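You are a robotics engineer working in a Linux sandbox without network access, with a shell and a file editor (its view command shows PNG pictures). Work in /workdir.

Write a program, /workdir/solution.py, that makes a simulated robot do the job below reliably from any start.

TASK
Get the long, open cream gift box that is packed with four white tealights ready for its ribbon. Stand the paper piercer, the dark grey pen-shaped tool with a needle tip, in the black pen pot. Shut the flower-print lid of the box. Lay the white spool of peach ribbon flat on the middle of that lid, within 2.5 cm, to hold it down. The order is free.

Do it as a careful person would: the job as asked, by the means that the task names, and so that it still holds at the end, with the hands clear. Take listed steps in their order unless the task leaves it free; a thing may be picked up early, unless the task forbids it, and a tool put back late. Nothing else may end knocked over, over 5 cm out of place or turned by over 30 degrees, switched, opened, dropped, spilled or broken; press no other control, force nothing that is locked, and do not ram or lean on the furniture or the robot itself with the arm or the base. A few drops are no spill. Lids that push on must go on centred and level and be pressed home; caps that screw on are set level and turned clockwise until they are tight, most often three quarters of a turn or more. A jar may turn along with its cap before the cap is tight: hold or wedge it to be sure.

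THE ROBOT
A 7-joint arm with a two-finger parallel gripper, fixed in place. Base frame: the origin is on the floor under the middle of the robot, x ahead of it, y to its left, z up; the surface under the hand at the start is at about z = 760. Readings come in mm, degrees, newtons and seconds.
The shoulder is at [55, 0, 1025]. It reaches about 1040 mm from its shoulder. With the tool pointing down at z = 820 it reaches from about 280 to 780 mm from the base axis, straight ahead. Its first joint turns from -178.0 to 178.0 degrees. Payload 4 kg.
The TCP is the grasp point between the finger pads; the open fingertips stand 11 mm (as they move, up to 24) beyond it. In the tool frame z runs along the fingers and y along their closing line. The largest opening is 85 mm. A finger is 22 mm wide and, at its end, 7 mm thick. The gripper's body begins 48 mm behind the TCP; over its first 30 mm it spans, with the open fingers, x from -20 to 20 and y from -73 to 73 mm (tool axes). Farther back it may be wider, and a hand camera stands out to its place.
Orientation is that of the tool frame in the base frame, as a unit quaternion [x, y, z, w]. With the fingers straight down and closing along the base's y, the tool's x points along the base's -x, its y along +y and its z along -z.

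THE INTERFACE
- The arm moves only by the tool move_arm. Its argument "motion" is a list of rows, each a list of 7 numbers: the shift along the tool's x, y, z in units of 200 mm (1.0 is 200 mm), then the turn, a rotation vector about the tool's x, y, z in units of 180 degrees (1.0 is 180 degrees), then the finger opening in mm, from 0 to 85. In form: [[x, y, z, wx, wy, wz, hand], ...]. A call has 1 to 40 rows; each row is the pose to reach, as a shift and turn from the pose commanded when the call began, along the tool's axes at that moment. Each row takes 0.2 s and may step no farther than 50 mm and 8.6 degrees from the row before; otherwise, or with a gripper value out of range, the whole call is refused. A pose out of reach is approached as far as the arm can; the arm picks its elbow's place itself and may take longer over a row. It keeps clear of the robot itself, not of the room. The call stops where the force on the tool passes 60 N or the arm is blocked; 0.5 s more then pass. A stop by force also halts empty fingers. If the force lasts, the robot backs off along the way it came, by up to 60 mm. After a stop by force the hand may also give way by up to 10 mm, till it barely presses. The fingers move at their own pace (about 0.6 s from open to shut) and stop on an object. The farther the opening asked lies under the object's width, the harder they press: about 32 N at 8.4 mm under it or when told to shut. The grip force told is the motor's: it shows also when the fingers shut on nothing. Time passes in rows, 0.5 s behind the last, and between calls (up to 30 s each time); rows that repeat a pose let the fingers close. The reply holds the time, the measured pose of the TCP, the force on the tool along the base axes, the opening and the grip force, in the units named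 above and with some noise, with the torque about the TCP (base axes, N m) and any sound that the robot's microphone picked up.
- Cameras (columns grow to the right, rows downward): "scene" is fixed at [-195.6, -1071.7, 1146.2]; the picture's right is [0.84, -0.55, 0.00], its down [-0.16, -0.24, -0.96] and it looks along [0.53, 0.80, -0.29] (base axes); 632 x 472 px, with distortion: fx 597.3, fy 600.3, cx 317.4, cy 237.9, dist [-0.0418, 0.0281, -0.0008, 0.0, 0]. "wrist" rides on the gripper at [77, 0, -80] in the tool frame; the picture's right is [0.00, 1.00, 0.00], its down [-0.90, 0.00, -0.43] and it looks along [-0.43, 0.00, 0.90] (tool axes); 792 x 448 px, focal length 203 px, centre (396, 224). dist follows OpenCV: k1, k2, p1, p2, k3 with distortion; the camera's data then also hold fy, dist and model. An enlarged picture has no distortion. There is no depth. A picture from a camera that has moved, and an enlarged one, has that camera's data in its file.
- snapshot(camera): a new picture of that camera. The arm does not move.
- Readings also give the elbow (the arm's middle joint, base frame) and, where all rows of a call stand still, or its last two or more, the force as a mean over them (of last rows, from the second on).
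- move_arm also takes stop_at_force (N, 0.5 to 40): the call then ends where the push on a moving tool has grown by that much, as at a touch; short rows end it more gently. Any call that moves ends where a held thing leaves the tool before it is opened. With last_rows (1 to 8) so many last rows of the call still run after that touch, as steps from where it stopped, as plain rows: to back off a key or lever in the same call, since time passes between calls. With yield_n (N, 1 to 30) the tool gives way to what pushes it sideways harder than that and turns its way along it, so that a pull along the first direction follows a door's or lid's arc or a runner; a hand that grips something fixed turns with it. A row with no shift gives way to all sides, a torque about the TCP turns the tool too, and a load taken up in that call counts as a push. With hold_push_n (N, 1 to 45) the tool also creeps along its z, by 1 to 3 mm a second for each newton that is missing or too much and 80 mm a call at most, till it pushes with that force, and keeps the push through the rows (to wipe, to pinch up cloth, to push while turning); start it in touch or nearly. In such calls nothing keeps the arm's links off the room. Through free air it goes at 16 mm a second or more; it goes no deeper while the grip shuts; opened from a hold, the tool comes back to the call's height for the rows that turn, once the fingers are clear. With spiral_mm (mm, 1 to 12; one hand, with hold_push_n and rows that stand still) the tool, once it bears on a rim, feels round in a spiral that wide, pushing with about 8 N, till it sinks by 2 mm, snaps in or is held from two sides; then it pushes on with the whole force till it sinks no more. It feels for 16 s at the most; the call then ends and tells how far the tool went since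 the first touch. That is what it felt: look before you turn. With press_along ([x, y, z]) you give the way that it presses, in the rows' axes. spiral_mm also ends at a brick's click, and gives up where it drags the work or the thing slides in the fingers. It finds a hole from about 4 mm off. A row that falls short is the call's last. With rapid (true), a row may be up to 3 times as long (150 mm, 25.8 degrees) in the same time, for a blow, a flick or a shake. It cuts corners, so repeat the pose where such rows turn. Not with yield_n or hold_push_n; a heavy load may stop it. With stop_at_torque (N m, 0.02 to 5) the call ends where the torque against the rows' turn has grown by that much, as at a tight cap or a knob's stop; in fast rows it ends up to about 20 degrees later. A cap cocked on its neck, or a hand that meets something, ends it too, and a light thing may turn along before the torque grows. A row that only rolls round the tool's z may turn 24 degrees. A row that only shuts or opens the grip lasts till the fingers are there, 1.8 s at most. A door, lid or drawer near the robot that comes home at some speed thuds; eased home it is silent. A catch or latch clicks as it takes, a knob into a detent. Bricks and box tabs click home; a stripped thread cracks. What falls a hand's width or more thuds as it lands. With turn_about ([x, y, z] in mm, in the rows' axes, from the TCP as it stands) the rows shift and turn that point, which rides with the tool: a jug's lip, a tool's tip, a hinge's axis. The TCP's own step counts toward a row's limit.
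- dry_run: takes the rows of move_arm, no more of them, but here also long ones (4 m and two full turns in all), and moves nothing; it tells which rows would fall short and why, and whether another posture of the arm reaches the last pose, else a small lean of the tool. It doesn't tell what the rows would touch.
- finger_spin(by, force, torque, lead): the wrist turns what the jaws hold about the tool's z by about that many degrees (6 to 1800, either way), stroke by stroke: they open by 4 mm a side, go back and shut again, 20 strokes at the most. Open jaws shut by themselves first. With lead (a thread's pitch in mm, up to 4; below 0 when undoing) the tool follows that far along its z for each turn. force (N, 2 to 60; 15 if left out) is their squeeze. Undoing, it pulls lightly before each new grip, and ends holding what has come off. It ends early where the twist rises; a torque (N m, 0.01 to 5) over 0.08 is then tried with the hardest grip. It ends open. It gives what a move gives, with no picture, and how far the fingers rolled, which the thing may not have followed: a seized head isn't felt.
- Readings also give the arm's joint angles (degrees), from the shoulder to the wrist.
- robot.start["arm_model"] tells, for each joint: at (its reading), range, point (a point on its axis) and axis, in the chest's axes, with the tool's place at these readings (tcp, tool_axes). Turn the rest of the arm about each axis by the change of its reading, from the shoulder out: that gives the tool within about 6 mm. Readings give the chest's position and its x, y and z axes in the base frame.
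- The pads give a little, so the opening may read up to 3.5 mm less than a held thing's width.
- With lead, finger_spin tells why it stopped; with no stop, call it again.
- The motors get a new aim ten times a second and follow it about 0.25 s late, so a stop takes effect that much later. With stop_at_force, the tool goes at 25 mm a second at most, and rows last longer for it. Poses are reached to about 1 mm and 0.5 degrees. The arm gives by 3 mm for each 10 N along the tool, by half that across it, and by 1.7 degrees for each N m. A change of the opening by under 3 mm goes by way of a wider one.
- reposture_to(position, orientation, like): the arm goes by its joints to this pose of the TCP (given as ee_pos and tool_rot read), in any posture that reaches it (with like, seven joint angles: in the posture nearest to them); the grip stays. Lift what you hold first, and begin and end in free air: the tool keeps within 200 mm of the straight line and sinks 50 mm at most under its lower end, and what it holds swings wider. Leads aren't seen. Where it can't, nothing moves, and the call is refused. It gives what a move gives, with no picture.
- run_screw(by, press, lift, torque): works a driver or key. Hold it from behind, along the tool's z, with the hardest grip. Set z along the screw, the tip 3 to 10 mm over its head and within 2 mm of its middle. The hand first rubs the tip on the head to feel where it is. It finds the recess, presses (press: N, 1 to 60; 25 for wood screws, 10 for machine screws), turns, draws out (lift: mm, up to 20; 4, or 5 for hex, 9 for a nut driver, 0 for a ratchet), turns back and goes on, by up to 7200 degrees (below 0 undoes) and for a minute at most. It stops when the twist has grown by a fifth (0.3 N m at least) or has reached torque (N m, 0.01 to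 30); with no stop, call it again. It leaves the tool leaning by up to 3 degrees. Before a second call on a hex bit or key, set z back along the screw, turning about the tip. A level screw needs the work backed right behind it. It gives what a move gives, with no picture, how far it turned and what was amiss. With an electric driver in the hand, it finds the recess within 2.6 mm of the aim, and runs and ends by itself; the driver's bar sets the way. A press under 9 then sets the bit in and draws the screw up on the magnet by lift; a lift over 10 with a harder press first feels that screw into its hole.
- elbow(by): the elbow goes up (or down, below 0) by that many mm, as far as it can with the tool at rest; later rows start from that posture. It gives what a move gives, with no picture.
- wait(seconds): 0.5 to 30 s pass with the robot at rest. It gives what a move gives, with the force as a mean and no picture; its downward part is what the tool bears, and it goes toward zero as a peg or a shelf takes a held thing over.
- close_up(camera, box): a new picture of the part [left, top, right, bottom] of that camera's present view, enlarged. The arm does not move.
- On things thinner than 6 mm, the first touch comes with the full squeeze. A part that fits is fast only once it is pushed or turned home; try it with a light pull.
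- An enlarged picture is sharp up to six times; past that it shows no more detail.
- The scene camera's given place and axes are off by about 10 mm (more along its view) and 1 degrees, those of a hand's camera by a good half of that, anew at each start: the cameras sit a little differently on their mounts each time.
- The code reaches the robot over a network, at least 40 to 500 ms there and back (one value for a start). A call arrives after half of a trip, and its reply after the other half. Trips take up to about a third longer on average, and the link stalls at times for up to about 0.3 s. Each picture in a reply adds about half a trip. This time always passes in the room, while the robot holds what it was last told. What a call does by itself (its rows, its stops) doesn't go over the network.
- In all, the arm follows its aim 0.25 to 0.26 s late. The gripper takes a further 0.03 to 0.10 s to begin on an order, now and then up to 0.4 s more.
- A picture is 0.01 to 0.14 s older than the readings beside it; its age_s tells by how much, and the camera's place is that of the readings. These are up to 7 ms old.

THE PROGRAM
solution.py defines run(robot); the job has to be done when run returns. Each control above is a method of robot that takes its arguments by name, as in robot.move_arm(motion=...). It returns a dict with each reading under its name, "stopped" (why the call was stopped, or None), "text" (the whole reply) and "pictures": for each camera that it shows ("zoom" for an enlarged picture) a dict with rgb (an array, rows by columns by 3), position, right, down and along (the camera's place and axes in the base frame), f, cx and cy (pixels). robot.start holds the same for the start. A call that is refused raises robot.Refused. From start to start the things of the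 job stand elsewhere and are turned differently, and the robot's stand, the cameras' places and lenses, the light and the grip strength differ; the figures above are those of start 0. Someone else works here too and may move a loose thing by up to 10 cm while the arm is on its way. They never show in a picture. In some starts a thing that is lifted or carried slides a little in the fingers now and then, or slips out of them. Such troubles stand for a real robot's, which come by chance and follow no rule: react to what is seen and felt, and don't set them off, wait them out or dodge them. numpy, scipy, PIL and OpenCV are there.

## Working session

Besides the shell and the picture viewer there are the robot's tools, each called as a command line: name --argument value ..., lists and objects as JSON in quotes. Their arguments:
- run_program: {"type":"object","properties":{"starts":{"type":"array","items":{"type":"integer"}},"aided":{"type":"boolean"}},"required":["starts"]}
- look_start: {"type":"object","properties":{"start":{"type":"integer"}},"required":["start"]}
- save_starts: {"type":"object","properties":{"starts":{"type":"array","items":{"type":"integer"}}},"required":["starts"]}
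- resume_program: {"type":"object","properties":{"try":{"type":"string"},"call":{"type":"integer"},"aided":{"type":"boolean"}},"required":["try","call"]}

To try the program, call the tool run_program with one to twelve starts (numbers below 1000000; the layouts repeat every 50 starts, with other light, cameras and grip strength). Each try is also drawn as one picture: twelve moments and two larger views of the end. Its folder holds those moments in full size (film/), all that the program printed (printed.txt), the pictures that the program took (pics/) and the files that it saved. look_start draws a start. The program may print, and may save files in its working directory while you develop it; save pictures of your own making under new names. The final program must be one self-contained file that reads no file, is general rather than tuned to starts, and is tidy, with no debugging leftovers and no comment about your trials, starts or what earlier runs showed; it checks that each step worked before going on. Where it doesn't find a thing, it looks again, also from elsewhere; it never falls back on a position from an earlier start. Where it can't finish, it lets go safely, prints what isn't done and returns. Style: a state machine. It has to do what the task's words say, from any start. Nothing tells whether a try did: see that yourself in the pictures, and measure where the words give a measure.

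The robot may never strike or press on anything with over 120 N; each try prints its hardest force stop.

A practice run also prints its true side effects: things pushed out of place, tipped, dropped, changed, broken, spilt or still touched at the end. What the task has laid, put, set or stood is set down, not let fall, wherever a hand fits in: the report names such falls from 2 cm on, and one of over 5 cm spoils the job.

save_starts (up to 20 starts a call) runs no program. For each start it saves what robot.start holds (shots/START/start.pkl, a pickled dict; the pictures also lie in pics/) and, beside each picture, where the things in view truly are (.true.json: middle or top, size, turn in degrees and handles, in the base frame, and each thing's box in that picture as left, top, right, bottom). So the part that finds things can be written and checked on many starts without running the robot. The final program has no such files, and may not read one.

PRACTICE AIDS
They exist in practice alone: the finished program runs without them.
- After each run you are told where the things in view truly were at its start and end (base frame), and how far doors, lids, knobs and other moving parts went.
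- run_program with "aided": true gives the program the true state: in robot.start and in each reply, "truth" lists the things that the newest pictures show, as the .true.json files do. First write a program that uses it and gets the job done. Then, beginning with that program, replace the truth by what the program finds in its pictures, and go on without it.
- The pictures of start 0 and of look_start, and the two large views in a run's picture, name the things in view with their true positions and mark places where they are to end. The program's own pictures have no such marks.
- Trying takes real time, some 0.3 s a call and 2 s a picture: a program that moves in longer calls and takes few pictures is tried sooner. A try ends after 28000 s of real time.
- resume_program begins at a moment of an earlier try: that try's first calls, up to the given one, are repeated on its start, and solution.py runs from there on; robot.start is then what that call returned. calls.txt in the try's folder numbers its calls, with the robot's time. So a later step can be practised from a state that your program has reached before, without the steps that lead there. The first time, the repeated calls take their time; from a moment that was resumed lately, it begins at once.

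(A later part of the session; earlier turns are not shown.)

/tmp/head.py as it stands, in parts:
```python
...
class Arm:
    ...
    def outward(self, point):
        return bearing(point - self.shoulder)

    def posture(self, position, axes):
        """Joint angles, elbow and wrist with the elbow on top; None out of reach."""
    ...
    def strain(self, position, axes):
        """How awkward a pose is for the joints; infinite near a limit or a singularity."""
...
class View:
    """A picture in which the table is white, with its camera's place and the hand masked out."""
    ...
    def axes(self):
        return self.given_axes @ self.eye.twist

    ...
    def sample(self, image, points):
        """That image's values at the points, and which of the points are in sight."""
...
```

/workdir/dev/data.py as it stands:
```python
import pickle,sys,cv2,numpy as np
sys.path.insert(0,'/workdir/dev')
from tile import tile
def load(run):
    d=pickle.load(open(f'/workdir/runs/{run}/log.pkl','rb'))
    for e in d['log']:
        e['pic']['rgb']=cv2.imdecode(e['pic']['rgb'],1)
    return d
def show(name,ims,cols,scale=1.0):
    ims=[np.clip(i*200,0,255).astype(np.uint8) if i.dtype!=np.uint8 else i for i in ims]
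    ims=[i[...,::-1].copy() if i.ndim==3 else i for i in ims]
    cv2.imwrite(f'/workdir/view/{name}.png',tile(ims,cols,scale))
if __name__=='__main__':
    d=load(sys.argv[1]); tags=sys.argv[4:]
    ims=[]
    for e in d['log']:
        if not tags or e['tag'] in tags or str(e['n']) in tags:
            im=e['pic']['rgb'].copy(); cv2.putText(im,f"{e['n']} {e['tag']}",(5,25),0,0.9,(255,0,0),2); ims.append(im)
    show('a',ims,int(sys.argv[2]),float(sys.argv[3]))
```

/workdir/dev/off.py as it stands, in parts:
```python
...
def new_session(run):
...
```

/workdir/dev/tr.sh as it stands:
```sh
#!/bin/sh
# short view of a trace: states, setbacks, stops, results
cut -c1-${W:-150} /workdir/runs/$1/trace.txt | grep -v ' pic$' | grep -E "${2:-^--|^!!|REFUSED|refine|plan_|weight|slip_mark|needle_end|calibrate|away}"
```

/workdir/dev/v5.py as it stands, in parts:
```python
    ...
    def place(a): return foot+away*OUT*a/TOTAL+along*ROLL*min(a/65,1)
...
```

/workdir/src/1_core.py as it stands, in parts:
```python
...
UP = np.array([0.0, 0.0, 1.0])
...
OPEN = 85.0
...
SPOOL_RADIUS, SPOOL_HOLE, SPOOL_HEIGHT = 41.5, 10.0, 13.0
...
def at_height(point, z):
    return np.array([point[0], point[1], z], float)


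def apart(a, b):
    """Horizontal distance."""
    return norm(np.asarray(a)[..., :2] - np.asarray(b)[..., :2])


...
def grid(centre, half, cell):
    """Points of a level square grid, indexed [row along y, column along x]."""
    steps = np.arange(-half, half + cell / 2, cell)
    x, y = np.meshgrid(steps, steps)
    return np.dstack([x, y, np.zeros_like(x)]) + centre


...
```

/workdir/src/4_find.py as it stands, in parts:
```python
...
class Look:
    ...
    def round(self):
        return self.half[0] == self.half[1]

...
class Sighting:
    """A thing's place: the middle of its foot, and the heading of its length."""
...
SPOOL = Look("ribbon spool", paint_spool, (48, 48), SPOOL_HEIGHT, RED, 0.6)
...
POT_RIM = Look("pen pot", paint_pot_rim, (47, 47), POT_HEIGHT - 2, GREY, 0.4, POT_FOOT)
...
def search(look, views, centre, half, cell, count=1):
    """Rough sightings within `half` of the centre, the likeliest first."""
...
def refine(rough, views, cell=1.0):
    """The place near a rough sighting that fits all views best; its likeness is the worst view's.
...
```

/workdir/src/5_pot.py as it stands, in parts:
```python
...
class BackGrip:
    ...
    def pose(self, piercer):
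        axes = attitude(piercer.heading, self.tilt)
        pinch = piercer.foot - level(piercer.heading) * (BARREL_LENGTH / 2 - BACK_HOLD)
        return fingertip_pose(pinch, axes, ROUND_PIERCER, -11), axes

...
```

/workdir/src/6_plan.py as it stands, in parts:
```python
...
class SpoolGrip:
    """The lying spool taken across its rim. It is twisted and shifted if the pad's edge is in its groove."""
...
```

run_program --starts '[9,7,13,5]' --aided true

```text
start 9: the program ran to its end; ended at 88 s after 61 calls; force stops 0; side effects: peach spool is still touched; picture: runs/028_start9/film.png
truly, at the start (base frame, mm): paper piercer middle [730.0, -265.0, 771.0], turned -63.0 degrees; pen pot top [463.0, -578.0, 764.0], turned -168.0 degrees; flowered gift box lid middle [665.0, -207.0, 806.0], turned to 110.7 degrees (shut 0.0, open 135.0); peach ribbon spool middle [892.0, -187.0, 766.0], turned 2.0 degrees; tealight middle [636.0, -193.0, 773.0], turned -23.0 degrees; tealight middle [643.0, -230.0, 773.0], turned 44.0 degrees; flowered gift box middle [639.0, -212.0, 775.0], turned -79.0 degrees; tealight middle [629.0, -156.0, 773.0], turned -90.0 degrees; tealight middle [650.0, -268.0, 773.0], turned 111.0 degrees; grid pad middle [719.0, -297.0, 763.0], turned -90.0 degrees; pencil middle [472.0, -548.0, 849.0], turned -106.0 degrees; bone folder middle [678.0, -406.0, 768.0], turned -148.0 degrees; pen middle [443.0, -557.0, 835.0], turned -48.0 degrees; marker pen middle [480.0, -577.0, 831.0], turned -62.0 degrees; pen middle [435.0, -583.0, 835.0], turned 14.0 degrees; finished gift middle [795.0, -341.0, 782.0], turned -131.0 degrees
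truly, at the end (base frame, mm): paper piercer middle [726.0, -254.0, 770.0], turned -62.0 degrees; flowered gift box lid middle [660.0, -198.0, 806.0], turned to 112.3 degrees (shut 0.0, open 135.0); peach ribbon spool middle [669.0, -212.0, 853.0], turned -129.0 degrees; tealight middle [638.0, -223.0, 773.0], turned 46.0 degrees; flowered gift box middle [634.0, -204.0, 774.0], turned -77.0 degrees; tealight middle [629.0, -186.0, 773.0], turned -21.0 degrees; tealight middle [647.0, -260.0, 773.0], turned 113.0 degrees; ribbon middle [754.0, -202.0, 793.0], its own corners [[654.0, -181.0, 858.0], [654.0, -181.0, 848.0], [872.0, -236.0, 763.0], [868.0, -235.0, 772.0]], 56% lying open; tealight middle [621.0, -149.0, 773.0], turned -88.0 degrees; grid pad middle [716.0, -287.0, 762.0], turned -88.0 degrees; finished gift middle [793.0, -328.0, 782.0], turned -128.0 degrees; bone folder middle [679.0, -397.0, 768.0], turned -147.0 degrees; bead pot lid middle [809.0, -37.0, 784.0], turned -93.0 degrees; bead pot middle [811.0, -37.0, 773.0], turned -93.0 degrees; tape runner middle [787.0, -463.0, 773.0], turned 8.0 degrees; tealight middle [980.0, -211.0, 771.0], turned 114.0 degrees
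truly, parts that move: flowered gift box lid turns from 0 (shut) to 135 (open) degrees: 110.7 at the start, 110.7 to 112.3 on the way, 112.3 at the end; green gift box lid turns from 0 (shut) to 135 (open) degrees: -0 at the start, -0 to -0 on the way, -0 at the end
edge 37.4 away 0 24 -24 40 grip F0,-2,4 b0,0,0 | 0 w82.5 F0,1,3 b5,0,0 | 1 w82.4 F-1,-1,5 b2,8,0 | 2 w82.7 F0,-1,4 b3,8,0 | up8 F-1,-1,0 b3,8,0 | up25 F0,0,0 b3,8,0 | up50 F0,0,-1 b3,8,0 | in60 F0,-1,0 b2,8,0 | in120 F0,0,1 b-6,8,0 | in180 F0,0,0 b-6,8,0 | in240 F0,-1,0 b-6,8,0 |

start 7: the program ran to its end; ended at 69 s after 41 calls; force stops 0; side effects: peach spool is still touched; peach ribbon is still touched; picture: runs/028_start7/film.png
truly, at the start (base frame, mm): paper piercer middle [365.0, -670.0, 771.0], turned -109.0 degrees; pen pot top [55.0, -529.0, 764.0], turned 38.0 degrees; flowered gift box lid middle [361.0, -583.0, 807.0], turned to 110.0 degrees (shut 0.0, open 135.0); peach ribbon spool middle [450.0, -441.0, 767.0], turned 143.0 degrees; pencil middle [51.0, -497.0, 849.0], turned -81.0 degrees; pen middle [78.0, -512.0, 835.0], turned -140.0 degrees; pen middle [82.0, -539.0, 835.0], turned 158.0 degrees; pencil middle [60.0, -560.0, 849.0], turned 100.0 degrees; pen middle [29.0, -518.0, 835.0], turned -26.0 degrees; marker pen middle [41.0, -537.0, 831.0], turned 144.0 degrees; pen pot middle [55.0, -529.0, 809.0], turned 38.0 degrees; tealight middle [371.0, -521.0, 774.0], turned -135.0 degrees; tealight middle [350.0, -552.0, 774.0], turned -68.0 degrees; flowered gift box middle [339.0, -568.0, 775.0], turned -124.0 degrees; tealight middle [328.0, -583.0, 774.0], turned -1.0 degrees; tealight middle [307.0, -615.0, 774.0], turned 66.0 degrees
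truly, at the end (base frame, mm): paper piercer middle [339.0, -631.0, 772.0], turned -100.0 degrees; flowered gift box lid middle [322.0, -551.0, 808.0], turned to 112.6 degrees (shut 0.0, open 135.0); peach ribbon spool middle [472.0, -450.0, 769.0], turned 0.0 degrees; ribbon middle [458.0, -445.0, 775.0], its own corners [[458.0, -481.0, 773.0], [458.0, -481.0, 764.0], [483.0, -466.0, 776.0], [484.0, -466.0, 785.0]], 35% lying open; chipboard tag middle [541.0, -329.0, 761.0], turned -127.0 degrees; chipboard tag middle [601.0, -375.0, 761.0], turned -141.0 degrees; bead pot lid middle [584.0, -559.0, 784.0], turned -141.0 degrees; bead pot middle [586.0, -561.0, 773.0], turned -141.0 degrees; chipboard tag middle [640.0, -442.0, 761.0], turned -123.0 degrees; flowered gift box middle [297.0, -539.0, 776.0], turned -117.0 degrees; grid pad middle [311.0, -649.0, 764.0], turned -126.0 degrees; finished gift middle [346.0, -728.0, 783.0], turned -168.0 degrees; tealight middle [670.0, -699.0, 771.0], turned -135.0 degrees; tealight middle [637.0, -732.0, 771.0], turned -68.0 degrees; tealight middle [605.0, -764.0, 771.0], turned -1.0 degrees; tealight middle [572.0, -797.0, 771.0], turned 66.0 degrees
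truly, parts that move: flowered gift box lid turns from 0 (shut) to 135 (open) degrees: 110 at the start, 110 to 112.6 on the way, 112.6 at the end
edge 38.1 away 46 24 -24 0 grip F1,0,5 b0,0,0 | 0 w82.5 F-1,2,6 b4,11,0 | 1 w82.7 F-4,0,6 b3,26,0 | 2 w82.8 F-1,-2,7 b-6,50,0 | up8 F0,1,-4 b-5,50,1 |

start 13: the program ran to its end; ended at 63 s after 41 calls; force stops 0; side effects: peach spool is still touched; peach ribbon is still touched; picture: runs/028_start13/film.png
truly, at the start (base frame, mm): paper piercer middle [365.0, -600.0, 772.0], turned -109.0 degrees; pen pot top [214.0, -444.0, 764.0], turned -13.0 degrees; flowered gift box lid middle [360.0, -512.0, 808.0], turned to 110.0 degrees (shut 0.0, open 135.0); peach ribbon spool middle [515.0, -438.0, 767.0], turned 54.0 degrees; pencil middle [235.0, -420.0, 849.0], turned -132.0 degrees; pen middle [206.0, -417.0, 835.0], turned -77.0 degrees; pen middle [241.0, -451.0, 835.0], turned 169.0 degrees; pencil middle [192.0, -468.0, 849.0], turned 49.0 degrees; pen middle [223.0, -471.0, 835.0], turned 107.0 degrees; marker pen middle [198.0, -438.0, 831.0], turned 94.0 degrees; pen pot middle [214.0, -444.0, 809.0], turned -13.0 degrees; tealight middle [371.0, -450.0, 776.0], turned -135.0 degrees; tealight middle [349.0, -481.0, 775.0], turned -68.0 degrees; flowered gift box middle [339.0, -497.0, 776.0], turned -124.0 degrees; tealight middle [328.0, -513.0, 775.0], turned -1.0 degrees; tealight middle [307.0, -544.0, 775.0], turned 66.0 degrees
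truly, at the end (base frame, mm): pen pot top [214.0, -444.0, 764.0], turned -13.0 degrees; flowered gift box lid middle [349.0, -501.0, 810.0], turned to 120.3 degrees (shut 0.0, open 135.0); peach ribbon spool middle [537.0, -447.0, 774.0], turned -55.0 degrees; ribbon middle [517.0, -456.0, 785.0], its own corners [[503.0, -454.0, 778.0], [503.0, -454.0, 769.0], [549.0, -484.0, 776.0], [549.0, -485.0, 785.0]], 42% lying open; bead pot lid middle [603.0, -514.0, 784.0], turned -152.0 degrees; bead pot middle [604.0, -516.0, 773.0], turned -152.0 degrees; chipboard tag middle [640.0, -371.0, 761.0], turned -123.0 degrees; chipboard tag middle [601.0, -304.0, 761.0], turned -141.0 degrees; chipboard tag middle [541.0, -258.0, 761.0], turned -127.0 degrees; tealight middle [353.0, -437.0, 780.0], turned -132.0 degrees; tealight middle [333.0, -469.0, 779.0], turned -64.0 degrees; flowered gift box middle [324.0, -485.0, 780.0], turned -121.0 degrees; tealight middle [605.0, -694.0, 771.0], turned -1.0 degrees; grid pad middle [324.0, -601.0, 767.0], turned -131.0 degrees; tealight tray middle [644.0, -700.0, 770.0], turned -135.0 degrees; tealight middle [572.0, -726.0, 771.0], turned 66.0 degrees
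truly, parts that move: flowered gift box lid turns from 0 (shut) to 135 (open) degrees: 110 at the start, 110 to 120.3 on the way, 120.3 at the end
edge 35.1 away 46 24 -24 10 grip F0,0,1 b0,0,0 | STOP stopped in row 9: the force on the tool changed by as much as was asked; the commanded pose now lies on the row's line, as far along as the tool got
0 w82.5 F0,1,1 b4,1,-1 | 1 w82.9 F-3,-1,2 b7,-4,-1 | 2 w82.8 F0,-3,2 b0,19,-1 | up8 F0,0,-3 b-1,20,4 |

start 5: the program crashed; ended at 45 s after 27 calls; force stops 2, the hardest at 295 N; side effects: finished gift tipped; tape runner was pushed out of place; grid pad was pushed out of place; green box was pushed out of place; green ink was pushed out of place; finished gift was pushed out of place; picture: runs/028_start5/film.png
truly, at the start (base frame, mm): paper piercer middle [362.0, -594.0, 772.0], turned -108.0 degrees; pen pot top [128.0, -496.0, 764.0], turned 135.0 degrees; flowered gift box lid middle [356.0, -507.0, 807.0], turned to 112.9 degrees (shut 0.0, open 135.0); peach ribbon spool middle [551.0, -630.0, 766.0], turned 139.0 degrees; pencil middle [159.0, -487.0, 849.0], turned -163.0 degrees; pen middle [135.0, -468.0, 835.0], turned -105.0 degrees; pen middle [109.0, -475.0, 835.0], turned -43.0 degrees; tealight middle [366.0, -445.0, 774.0], turned -135.0 degrees; marker pen middle [138.0, -509.0, 831.0], turned -119.0 degrees; tealight middle [345.0, -477.0, 774.0], turned -67.0 degrees; pencil middle [97.0, -504.0, 849.0], turned 16.0 degrees; flowered gift box middle [333.0, -492.0, 775.0], turned -123.0 degrees; pen middle [120.0, -523.0, 835.0], turned 71.0 degrees; tealight middle [324.0, -509.0, 774.0], turned 0.0 degrees; pen pot middle [128.0, -496.0, 809.0], turned 135.0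 degrees; tealight middle [303.0, -540.0, 774.0], turned 67.0 degrees
truly, at the end (base frame, mm): paper piercer middle [462.0, -615.0, 771.0], turned -163.0 degrees; pen pot top [128.0, -496.0, 764.0], turned 135.0 degrees; flowered gift box lid middle [326.0, -523.0, 801.0], turned to 135.0 degrees (shut 0.0, open 135.0); peach ribbon spool middle [517.0, -665.0, 766.0], turned 147.0 degrees; peach paper sheet middle [-12.0, -848.0, 760.0], its own corners [[16.0, -723.0, 761.0], [-139.0, -864.0, 760.0], [-40.0, -973.0, 760.0], [116.0, -832.0, 760.0]], 100% lying open; powdered tag middle [-191.0, -976.0, 761.0], turned -130.0 degrees; bone folder middle [151.0, -663.0, 768.0], turned 167.0 degrees; pen middle [120.0, -523.0, 835.0], turned 71.0 degrees; pencil middle [97.0, -504.0, 849.0], turned 16.0 degrees; pen pot middle [128.0, -496.0, 809.0], turned 135.0 degrees; marker pen middle [138.0, -509.0, 831.0], turned -119.0 degrees; pen middle [109.0, -475.0, 835.0], turned -43.0 degrees; pen middle [135.0, -468.0, 835.0], turned -105.0 degrees; pencil middle [159.0, -487.0, 849.0], turned -163.0 degrees; grid pad middle [270.0, -632.0, 763.0], turned -141.0 degrees; tealight middle [264.0, -543.0, 773.0], turned 56.0 degrees
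truly, parts that move: flowered gift box lid turns from 0 (shut) to 135 (open) degrees: 112.9 at the start, 112.9 to 135 on the way, 135 at the end; green gift box lid turns from 0 (shut) to 135 (open) degrees: -0 at the start, -0 to -0 on the way, -0 at the end; blue gift box lid turns from 0 (shut) to 135 (open) degrees: 36.9 at the start, 36.9 to 36.9 on the way, 36.9 at the end
edge 37.4 away -44 24 -24 25 grip F0,-1,5 b0,0,0 | 0 w82.6 F-1,1,4 b4,-1,-1 | Traceback (most recent call last):
  File "<frozen runpy>", line 203, in _run_module_as_main
  File "<frozen runpy>", line 88, in _run_code
  File "solution.py", line 1235, in run
    def run(robot): job(Wrap(robot)); print()
                    ~~~^^^^^^^^^^^^^
  File "solution.py", line 1203, in job
    experiment(**locals())
    ~~~~~~~~~~^^^^^^^^^^^^
  File "solution.py", line 1222, in experiment
    arm.follow([g.pose(place(k*stroke+a),-a) for a in np.arange(3,stroke+1,3.)],stop_at_force=15) or print('STOP',arm.reading['stopped'])
    ~~~~~~~~~~^^^^^^^^^^^^^^^^^^^^^^^^^^^^^^^^^^^^^^^^^^^^^^^^^^^^^^^^^^^^^^^^^^^^^^^^^^^^^^^^^^^
  File "solution.py", line 294, in follow
    if not self.note(self.robot.move_arm(motion=np.array(rows).tolist(), **guards), part[-1]):
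                     ~~~~~~~~~~~~~~~~~~~^^^^^^^^^^^^^^^^^^^^^^^^^^^^^^^^^^^^^^^^^^
           ~~~~~~~~~~~~^^
Refused: row 1 steps farther than a row can; nothing moved
```

```bash
cd /workdir; tail -12 runs/028_start5/calls.txt | cut -c1-260; ls runs/028_start5/film | tr '\n' ' '
```

```text
15 27.6 s move_arm
16 29.2 s move_arm
17 30.9 s wait
18 31.2 s snapshot
19 31.5 s close_up
20 35.6 s move_arm
21 37.4 s wait
22 37.7 s snapshot
23 38.0 s close_up
24 40.4 s move_arm
25 43.1 s move_arm
26 44.7 s move_arm
00_0s.png 01_6s.png 02_12s.png 03_17s.png 04_22s.png 05_28s.png 06_28s.png 07_31s.png 08_37s.png 09_38s.png 10_43s.png 11_45s.png 
```

View /workdir/runs/028_start5/film.png

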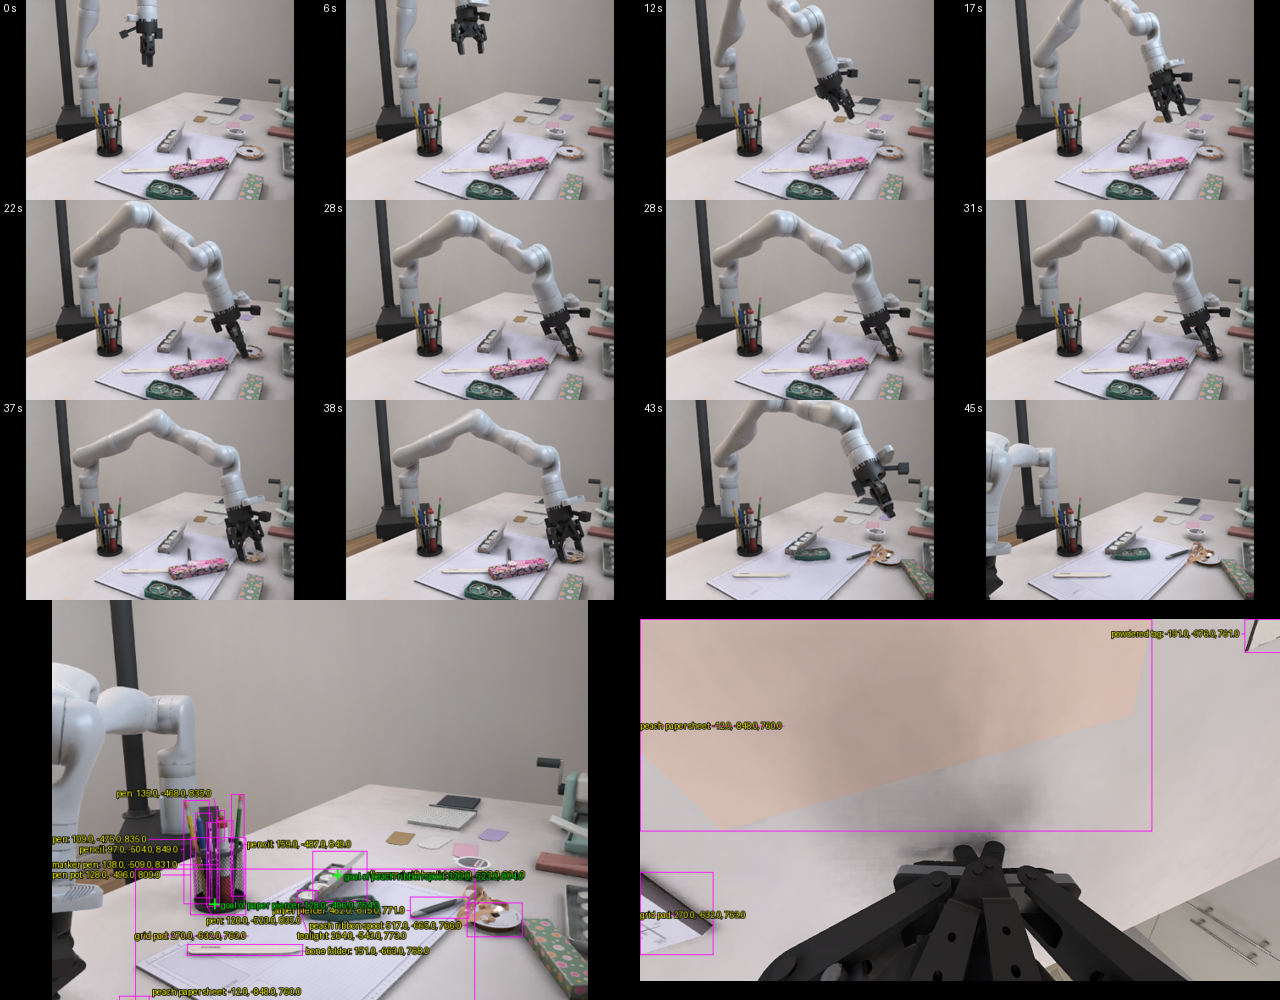

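```bash
cd /workdir; cat > /tmp/r9.py <<'E'
import sys; sys.path.insert(0,'/workdir/dev')
from off import *
for run,foot,aw in (('022_start9',[892,-187,760.],0),('021_start5',[551,-630,760.],-44)):
    d,arm,eye,views=new_session(run); arm.pot=np.array([0,500,760.]); foot=np.array(foot)
    print(run,arm.upper_arm,arm.forearm,arm.hand_length,arm.shoulder,arm.outward(foot))
    for tilt in range(20,66,5):
        ok=[a for a in range(-150,60,2) if arm.strain(*SpoolGrip(aw+a,tilt).pose(foot))<np.inf]
        if ok: print(tilt,ok[0],ok[-1],len(ok)*2,arm.posture(*SpoolGrip(aw+ok[0],tilt).pose(foot))[0].round())
E
python /tmp/r9.py
```

```text
022_start9 420.7405495076508 314.4491214807254 309.50003231017604 [  60.1    0.  1024.8] -12.668747002533806
25 -24 0 26 [-11.  80.   0.  17.   7.  58. -16.]
30 -44 20 66 [ -6.  81.   0.  19.  21.  58. -45.]
35 -52 28 82 [ -4.  81.   0.  20.  30.  58. -60.]
40 -58 32 80 [ -1.  83.   0.  18.  38.  60. -71.]
45 -60 36 66 [  0.  83.   0.  22.  46.  59. -80.]
50 -62 38 68 [  2.  84.   0.  23.  53.  59. -87.]
55 -64 38 72 [  4.  87.   0.  20.  59.  62. -92.]
60 -64 40 62 [  5.  88.   0.  23.  66.  62. -99.]
65 -64 40 54 [   6.   89.    0.   24.   73.   63. -105.]
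021_start5 420.7405376238425 314.45357367980415 309.50008077543373 [  59.9    0.4 1024.9] -52.080368499286266
20 -50 34 86 [-47.  79.   0.  17.  16.  70. -51.]
25 -60 44 106 [-44.  80.   0.  17.  23.  71. -65.]
30 -64 48 114 [-42.  80.   0.  20.  29.  70. -74.]
35 -68 52 112 [-40.  82.   0.  18.  35.  72. -81.]
40 -70 54 92 [-38.  83.   0.  18.  41.  73. -86.]
45 -70 54 88 [-36.  83.   0.  22.  47.  71. -92.]
50 -72 54 94 [-35.  87.   0.  16.  52.  75. -95.]
55 -72 56 84 [-33.  88.   0.  17.  57.  75. -99.]
60 -70 54 72 [ -32.   87.    0.   25.   64.   73. -105.]
65 -70 54 64 [ -31.   90.    0.   23.   69.   74. -108.]
```

```bash
cd /workdir; sh dev/tr.sh 022_start9 '^--|^!!|spool/' | tail -42 | head -24; echo; sh dev/tr.sh 022_start23 '^--|^!!|pot' | head -24
```

```text
      refine <ribbon spool/spool [908.7, -186.1, 759.8] h0.0 L0.45> 0.1s
      search [<ribbon spool/spool [904.0, -185.1, 763.0] h0.0 L0.68> <ribbon spool/spool [809.0, -0.1, 763.0] h0.0 L0.39>] 0.0s
      search [<ribbon spool/spool [906.0, -185.1, 763.0] h0.0 L0.51>] 0.0s
      refine <ribbon spool/spool [908.6, -185.8, 759.9] h0.0 L0.44> 0.0s
      search [<ribbon spool/spool [907.4, -185.5, 763.0] h0.0 L0.43> <ribbon spool/spool [662.4, -185.5, 763.0] h0.0 L0.38> <ribbon spool/spool [802.4
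      search [<ribbon spool/spool [905.4, -185.5, 763.0] h0.0 L0.51>] 0.0s
      refine <ribbon spool/spool [908.7, -186.0, 760.0] h0.0 L0.44> 0.1s
!! SETBACK the ribbon spool was not found
-- recover
-- find_spool
      search [<ribbon spool/spool [906.0, -186.6, 763.0] h0.0 L0.51>] 0.0s
      refine <ribbon spool/spool [908.5, -186.0, 760.2] h0.0 L0.44> 0.1s
      search [<ribbon spool/spool [904.0, -185.1, 763.0] h0.0 L0.69> <ribbon spool/spool [896.5, -232.6, 763.0] h0.0 L0.39>] 0.0s
      search [<ribbon spool/spool [906.0, -185.1, 763.0] h0.0 L0.50>] 0.0s
      refine <ribbon spool/spool [909.0, -186.0, 759.7] h0.0 L0.44> 0.1s
      search [<ribbon spool/spool [904.9, -185.5, 763.0] h0.0 L0.43> <ribbon spool/spool [662.4, -185.5, 763.0] h0.0 L0.39> <ribbon spool/spool [802.4
      search [<ribbon spool/spool [906.9, -185.5, 763.0] h0.0 L0.52>] 0.0s
      refine <ribbon spool/spool [908.5, -185.9, 760.1] h0.0 L0.45> 0.1s
!! SETBACK the ribbon spool was not found
-- recover
-- find_spool
      search [<ribbon spool/spool [906.0, -186.6, 763.0] h0.0 L0.51>] 0.0s
      refine <ribbon spool/spool [908.9, -186.2, 759.4] h0.0 L0.44> 0.1s
      search [<ribbon spool/spool [904.0, -185.1, 763.0] h0.0 L0.66> <ribbon spool/spool [896.5, -232.6, 763.0] h0.0 L0.40>] 0.0s

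-- survey
      search [<pen pot/pot_foot [362.2, -472.2, 763.0] h0.0 L0.74> <pen pot/pot_foot [729.7, -649.7, 763.0] h0.0 L0.46> <pen pot/pot_foot [567.2, 200.
      search [<pen pot/pot_rim [361.2, -473.2, 763.0] h0.0 L0.45>] 0.0s
      refine <pen pot/pot_rim [361.2, -472.9, 761.1] h0.0 L0.38> 0.0s
      search [<pen pot/pot_rim [768.7, -688.7, 763.0] h0.0 L0.09>] 0.0s
      refine <pen pot/pot_rim [768.7, -690.3, 760.7] h0.0 L0.05> 0.1s
      search [<pen pot/pot_rim [550.2, 181.3, 763.0] h0.0 L0.10>] 0.0s
      refine <pen pot/pot_rim [551.4, 181.9, 763.9] h0.0 L0.10> 0.0s
      search [<pen pot/pot_foot [365.1, -470.8, 763.0] h0.0 L0.69> <pen pot/pot_foot [735.1, -650.8, 763.0] h0.0 L0.51> <pen pot/pot_foot [995.1, 171.
      search [<pen pot/pot_rim [360.1, -473.8, 763.0] h0.0 L0.42>] 0.0s
      refine <pen pot/pot_rim [361.1, -472.9, 760.8] h0.0 L0.34> 0.0s
      search [<pen pot/pot_rim [698.1, -609.8, 763.0] h0.0 L0.09>] 0.0s
      refine <pen pot/pot_rim [707.7, -619.6, 758.3] h0.0 L0.02> 0.1s
      search [<pen pot/pot_rim [1008.1, 176.7, 763.0] h0.0 L0.07>] 0.0s
      refine <pen pot/pot_rim [1036.4, 183.5, 725.4] h0.0 L0.14> 0.1s
!! SETBACK the pen pot was not found
-- recover
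-- survey
      search [<pen pot/pot_foot [362.4, -472.2, 763.0] h0.0 L0.76> <pen pot/pot_foot [569.9, 607.8, 763.0] h0.0 L0.47> <pen pot/pot_foot [564.9, 197.8
      search [<pen pot/pot_rim [361.4, -471.2, 763.0] h0.0 L0.56>] 0.0s
      refine <pen pot/pot_rim [362.3, -471.8, 760.8] h0.0 L0.63> 0.0s
-- shut_lid
-- check_lid
-- measure_pot
```

```bash
cd /workdir; cat > /tmp/s1.py <<'E'
import sys; sys.path.insert(0,'/workdir/dev')
from off import *
ims=[]
for run in ('022_start9','022_start13'):
    d,arm,eye,views=new_session(run)
    L=[(e['n'],e['tag']) for e in d['log']]
    k=[i for i,(n,t) in enumerate(L) if t=='take_spool'][0]
    print(run,L[k-4:k+8])
    for i in (k-2,k+2,k+3): ims.append(d['log'][i]['pic']['rgb'])
show('a',ims,3,0.55)
E
python /tmp/s1.py
```

```text
022_start9 [(108, 'find_spool'), (110, 'find_spool'), (112, 'find_spool'), (114, 'find_spool'), (116, 'take_spool'), (127, 'lay_spool'), (135, 'shut_lid'), (137, 'shut_lid'), (139, 'shut_lid'), (143, 'find_spool'), (145, 'find_spool'), (147, 'find_spool')]
022_start13 [(188, 'find_spool'), (190, 'find_spool'), (192, 'find_spool'), (194, 'find_spool'), (196, 'take_spool'), (210, 'find_spool'), (212, 'find_spool'), (214, 'find_spool'), (216, 'find_spool'), (218, 'find_spool'), (220, 'find_spool'), (222, 'find_spool')]
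```

View /workdir/view/a.png

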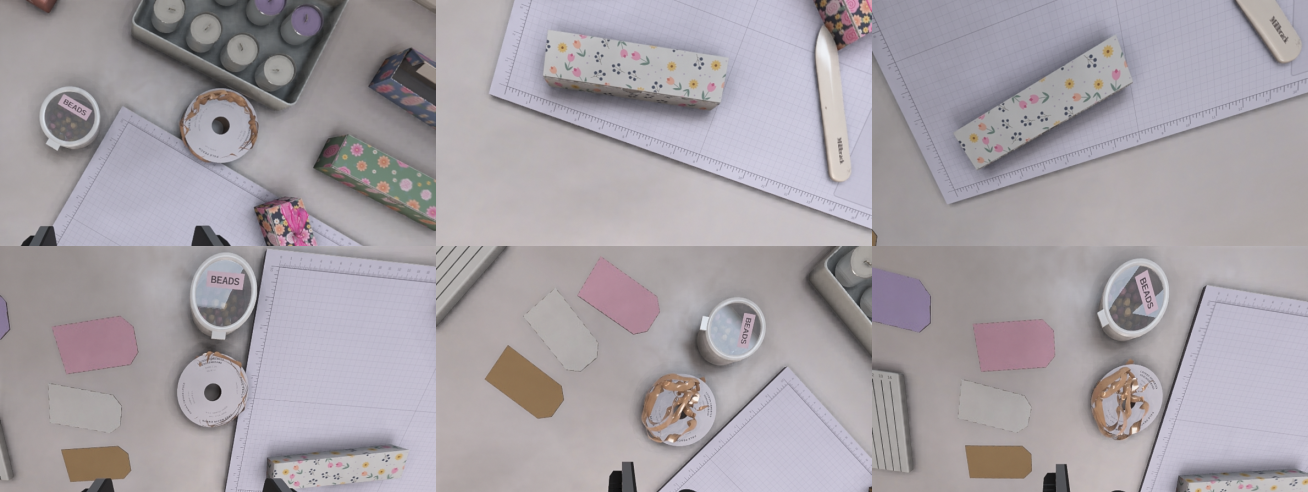

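```bash
cd /workdir; cat > /tmp/s2.py <<'E'
import sys; sys.path.insert(0,'/workdir/dev')
from off import *
d,arm,eye,views=new_session('022_start23')
S=[e for e in d['log'] if e['tag']=='survey']
seats=[]
for i,e in enumerate(d['log']):
    s=(e['seat'][0].round(1).tolist(),Rotation.from_matrix(e['seat'][1]).as_rotvec(degrees=True).round(2).tolist())
    if not seats or seats[-1]!=s: seats.append(s); print(i,e['n'],e['tag'],s)
print(len(S))
ims=[]
for grp in (S[7:10],S[-3:]):
    vs=[View(eye,e['pic'],OPEN) for e in grp]
    for v in vs:
        r=refine(Sighting(POT_RIM,np.array([362,-472,760.]),0),[v]); print(r.foot,round(r.likeness,2),v.place)
    print('all',refine(Sighting(POT_RIM,np.array([362,-472,760.]),0),vs).likeness)
    ims+=[e['pic']['rgb'] for e in grp]
show('a',ims,3,0.55)
E
python /tmp/s2.py
```

```text
0 4 survey ([0.0, 0.0, 0.0], [0.0, 0.0, 0.0])
7 18 survey ([3.9, -3.9, 3.2], [-0.22, 0.02, 0.11])
40 92 survey ([3.4, -4.1, 7.2], [-0.24, 0.15, 0.02])
47 112 check_lid ([3.9, -4.1, 8.3], [-0.26, 0.11, -0.08])
44
[ 360.94 -472.11  760.  ] 0.46 [ 519.6   -95.37 1254.18]
[ 361.53 -471.85  760.  ] 0.69 [ 332.92 -422.5  1064.67]
[ 361.95 -471.3   760.  ] 0.82 [ 396.58 -459.8  1064.57]
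all 0.46352318
[ 361.99 -471.3   760.  ] 0.67 [ 329.19 -423.86 1068.84]
[ 361.28 -471.68  760.  ] 0.82 [ 396.52 -459.45 1066.86]
[ 362.26 -471.88  760.  ] 0.81 [ 331.74 -500.32 1066.77]
all 0.6638554
```

View /workdir/view/a.png

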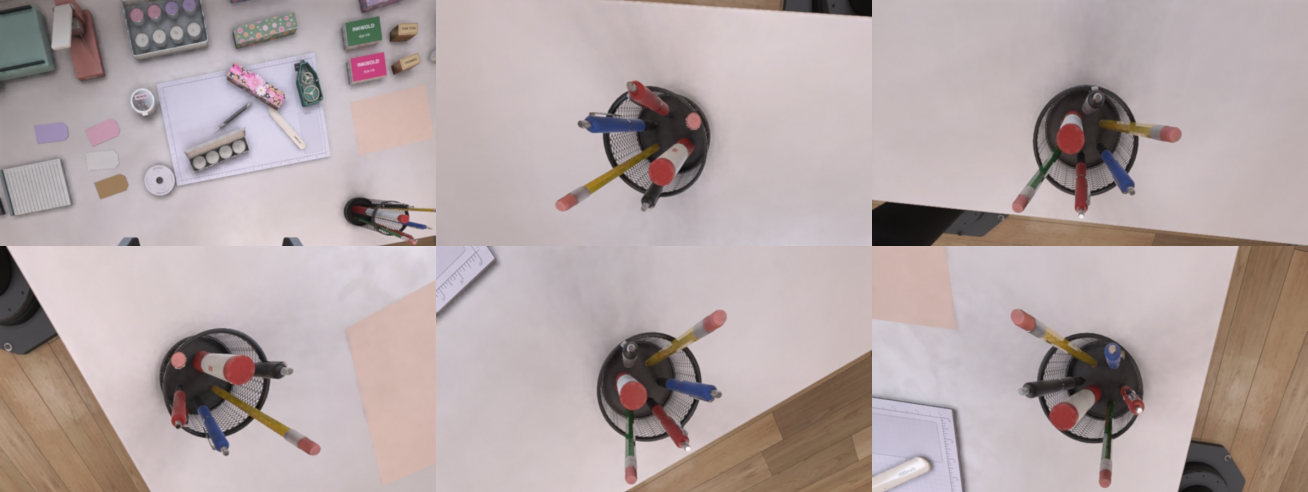

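```bash
cd /workdir; cat > /tmp/s2.py <<'E'
import sys; sys.path.insert(0,'/workdir/dev')
from off import *
d,arm,eye,views=new_session('022_start23')
S=[e for e in d['log'] if e['tag']=='survey']
for seat in (S[8]['seat'],d['log'][-1]['seat']):
    eye.shift,eye.twist=seat
    vs=[View(eye,e['pic'],OPEN) for e in S[8:11]]
    for v in vs:
        r=refine(Sighting(POT_RIM,np.array([362,-472,760.]),0),[v]); print(r.foot,round(r.likeness,2),v.place)
    r=refine(Sighting(POT_RIM,np.array([362,-472,760.]),0),vs); print('all',r.foot,r.likeness)
E
python /tmp/s2.py; grep -n calibrate runs/022_start23/trace.txt; grep -h -A1 'search \[<pen pot/pot_rim' runs/02[12]_*/trace.txt | grep refine | sed 's/.*L//; s/>.*//' | sort -n | tr '\n' ' '
```

```text
[ 360.15 -473.61  760.  ] 0.6 [ 330.6  -422.62 1069.19]
[ 363.78 -471.1   760.  ] 0.7 [ 398.93 -459.53 1069.07]
[ 360.98 -473.45  760.  ] 0.7 [ 332.77 -499.92 1069.36]
all [ 361.15 -472.95  761.15] 0.37263945
[ 361.53 -471.85  760.  ] 0.69 [ 332.92 -422.5  1064.67]
[ 361.95 -471.3   760.  ] 0.82 [ 396.58 -459.8  1064.57]
[ 361.77 -471.81  760.  ] 0.81 [ 334.01 -497.91 1064.86]
all [ 361.72 -471.63  760.47] 0.6828285
22:      calibrate True 0.6s
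122:      calibrate True 0.5s
149:      calibrate True 0.4s
0.02 0.05 0.10 0.14 0.34 0.38 0.40 0.41 0.42 0.44 0.46 0.48 0.51 0.53 0.53 0.57 0.57 0.58 0.58 0.59 0.59 0.60 0.60 0.62 0.62 0.63 0.63 0.63 0.63 0.64 0.64 0.66 0.66 0.67 0.67 0.67 0.67 0.68 0.68 0.68 
```

```bash
cd /workdir; cat > /tmp/s3.py <<'E'
import sys; sys.path.insert(0,'/workdir/dev')
from off import *
for run in sorted(os.path.basename(p) for p in glob.glob('/workdir/runs/02[12]_start*')):
    d,arm,eye,views=new_session(run); out=[]
    for tag in ('check_lid','find_piercer','find_spool','check_spool'):
        vs=views(tag)
        if tag=='find_spool': vs=vs[1:]
        vs=vs[:3]
        if len(vs)<3: continue
        c=np.mean([v.place+v.axes@np.r_[(np.array([396,224])-v.centre)/v.focal,1]*(765-v.place[2])/(v.axes@np.r_[(np.array([396,224])-v.centre)/v.focal,1])[2] for v in vs],axis=0)
        r=[refine(s,vs) for s in search(SPOOL,vs,at_height(c,763+20*(tag in('check_lid','check_spool'))),110,2.0,3)]
        out.append(tag+' '+' '.join('%.2f'%s.likeness for s in r))
    print(run,' | '.join(out))
E
OMP_NUM_THREADS=1 timeout 500 python /tmp/s3.py
```

```text
021_start0 check_lid 0.26 0.28 0.22 | find_piercer 0.32 0.32 0.25 | find_spool 0.90 0.32 0.24 | check_spool 0.90 0.33 0.34
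021_start3 check_lid 0.00 0.29 0.36 | find_piercer 0.84 0.35 0.34 | find_spool 0.90 0.24 0.26 | check_spool 0.91 0.32 0.32
021_start4 check_lid 0.00 0.32 0.26 | find_piercer 0.71 0.35 0.29 | find_spool 0.83 0.32 0.25 | check_spool 0.89 0.33 0.34
021_start5 check_lid 0.31 0.29 0.24 | find_piercer 0.34 0.33 0.29 | find_spool 0.81 0.31 0.00 | check_spool 0.86 0.34 0.26
022_start13 check_lid 0.29 0.29 0.25 | find_piercer 0.35 0.34 0.31 | find_spool 0.83 0.25 0.29
022_start2 check_lid 0.41 0.00 0.29 | find_piercer 0.35 0.33 0.30 | find_spool 0.80 0.03 0.29 | check_spool 0.87 0.34 0.33
022_start23 check_lid 0.31 0.28 0.24 | find_piercer 0.35 0.33 0.32 | find_spool 0.91 0.34 0.24 | check_spool 0.93 0.36 0.31
022_start7 check_lid 0.34 0.26 0.29 | find_piercer 0.33 0.34 0.26 | find_spool 0.86 0.29 0.25 | check_spool 0.87 0.35 0.29
022_start8 check_lid 0.30 0.27 0.23 | find_piercer 0.34 0.34 0.26 | find_spool 0.88 0.31 0.15 | check_spool 0.90 0.32 0.34
022_start9 check_lid 0.35 0.29 0.25 | find_piercer 0.35 0.34 0.30 | find_spool 0.76 0.32 0.26
```

```bash
cd /workdir; for r in runs/02[12]_*; do grep -B3 -A6 -m1 'away_from_pad' $r/trace.txt | grep -o 'spool/spool.*L0\.[0-9]*' | sed 's/.*L//' | tr '\n' ' '; echo -n ' | '; done; echo
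cat > /tmp/s4.py <<'E'
import sys; sys.path.insert(0,'/workdir/dev')
from off import *
def ribbon_share(views, spool):
    points = grid(spool.foot + UP * SPOOL_HEIGHT, SPOOL_RADIUS, 1.5)
    on_top = apart(points, spool.foot) < SPOOL_RADIUS
    hue, saturation, value = np.vstack([cv2.cvtColor(view.sample(view.colour, points)[0], cv2.COLOR_RGB2HSV)[on_top] for view in views]).T
    return np.mean((abs(hue - 25) < 10) & (saturation > 0.2) & (value > 0.5))
for run in ('022_start9','022_start13','022_start2','021_start4','022_start7'):
    d,arm,eye,views=new_session(run); out=[]
    F=[i for i,e in enumerate(d['log']) if e['tag']=='find_spool']
    sets=[views('check_lid')[:3],views('find_piercer')[:3],views(*[d['log'][i]['n'] for i in F[1:4]])]
    if len(F)>8: sets.append(views(*[d['log'][i]['n'] for i in F[5:8]]))
    for vs in sets:
        c=np.mean([v.place+v.axes@np.r_[(np.array([396,224])-v.centre)/v.focal,1]*(765-v.place[2])/(v.axes@np.r_[(np.array([396,224])-v.centre)/v.focal,1])[2] for v in vs],axis=0)
        r=[refine(s,vs) for s in search(SPOOL,vs,at_height(c,763),110,2.0,4)]
        out.append(' '.join('%.2f/%.2f'%(s.likeness,ribbon_share(vs,s)) for s in r))
    print(run,' | '.join(out))
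E
OMP_NUM_THREADS=1 timeout 500 python /tmp/s4.py
```

```text
0.83 0.90 0.87  | 0.86 0.90 0.91  | 0.83 0.83 0.71  | 0.82 0.81 0.83  | 0.80 0.83 0.75  | 0.82 0.80 0.90  | 0.88 0.91 0.90  | 0.88 0.86 0.88  | 0.88 0.88 0.84  | 0.73 0.76 0.78  | 
022_start9 0.35/0.00 0.30/0.00 0.28/0.01 0.25/0.01 | 0.35/0.00 0.34/0.00 0.30/0.00 0.27/0.05 | 0.76/0.17 0.32/0.00 0.26/0.05 0.00/0.00 | 0.43/0.21 0.30/0.00 0.26/0.36 0.29/0.00
022_start13 0.35/0.00 0.27/0.01 0.24/0.01 0.25/0.01 | 0.35/0.00 0.34/0.00 0.31/0.05 0.30/0.00 | 0.83/0.03 0.25/0.03 0.29/0.01 -0.14/0.00 | -0.06/0.00 0.45/0.39 0.24/0.02 0.20/0.04
022_start2 0.41/0.00 0.28/0.01 0.25/0.01 0.29/0.01 | 0.35/0.00 0.33/0.00 0.30/0.01 0.00/0.01 | 0.80/0.00 0.03/0.00 0.29/0.00 0.26/0.00
021_start4 0.00/0.00 0.35/0.00 0.30/0.01 0.29/0.01 | 0.71/0.00 0.35/0.00 0.29/0.00 0.33/0.00 | 0.83/0.00 0.32/0.00 0.25/0.05 0.26/0.00
022_start7 0.34/0.00 0.29/0.02 0.28/0.01 0.26/0.01 | 0.33/0.00 0.34/0.00 0.26/0.00 0.26/0.04 | 0.86/0.00 0.29/0.01 0.25/0.00 0.26/0.00
```

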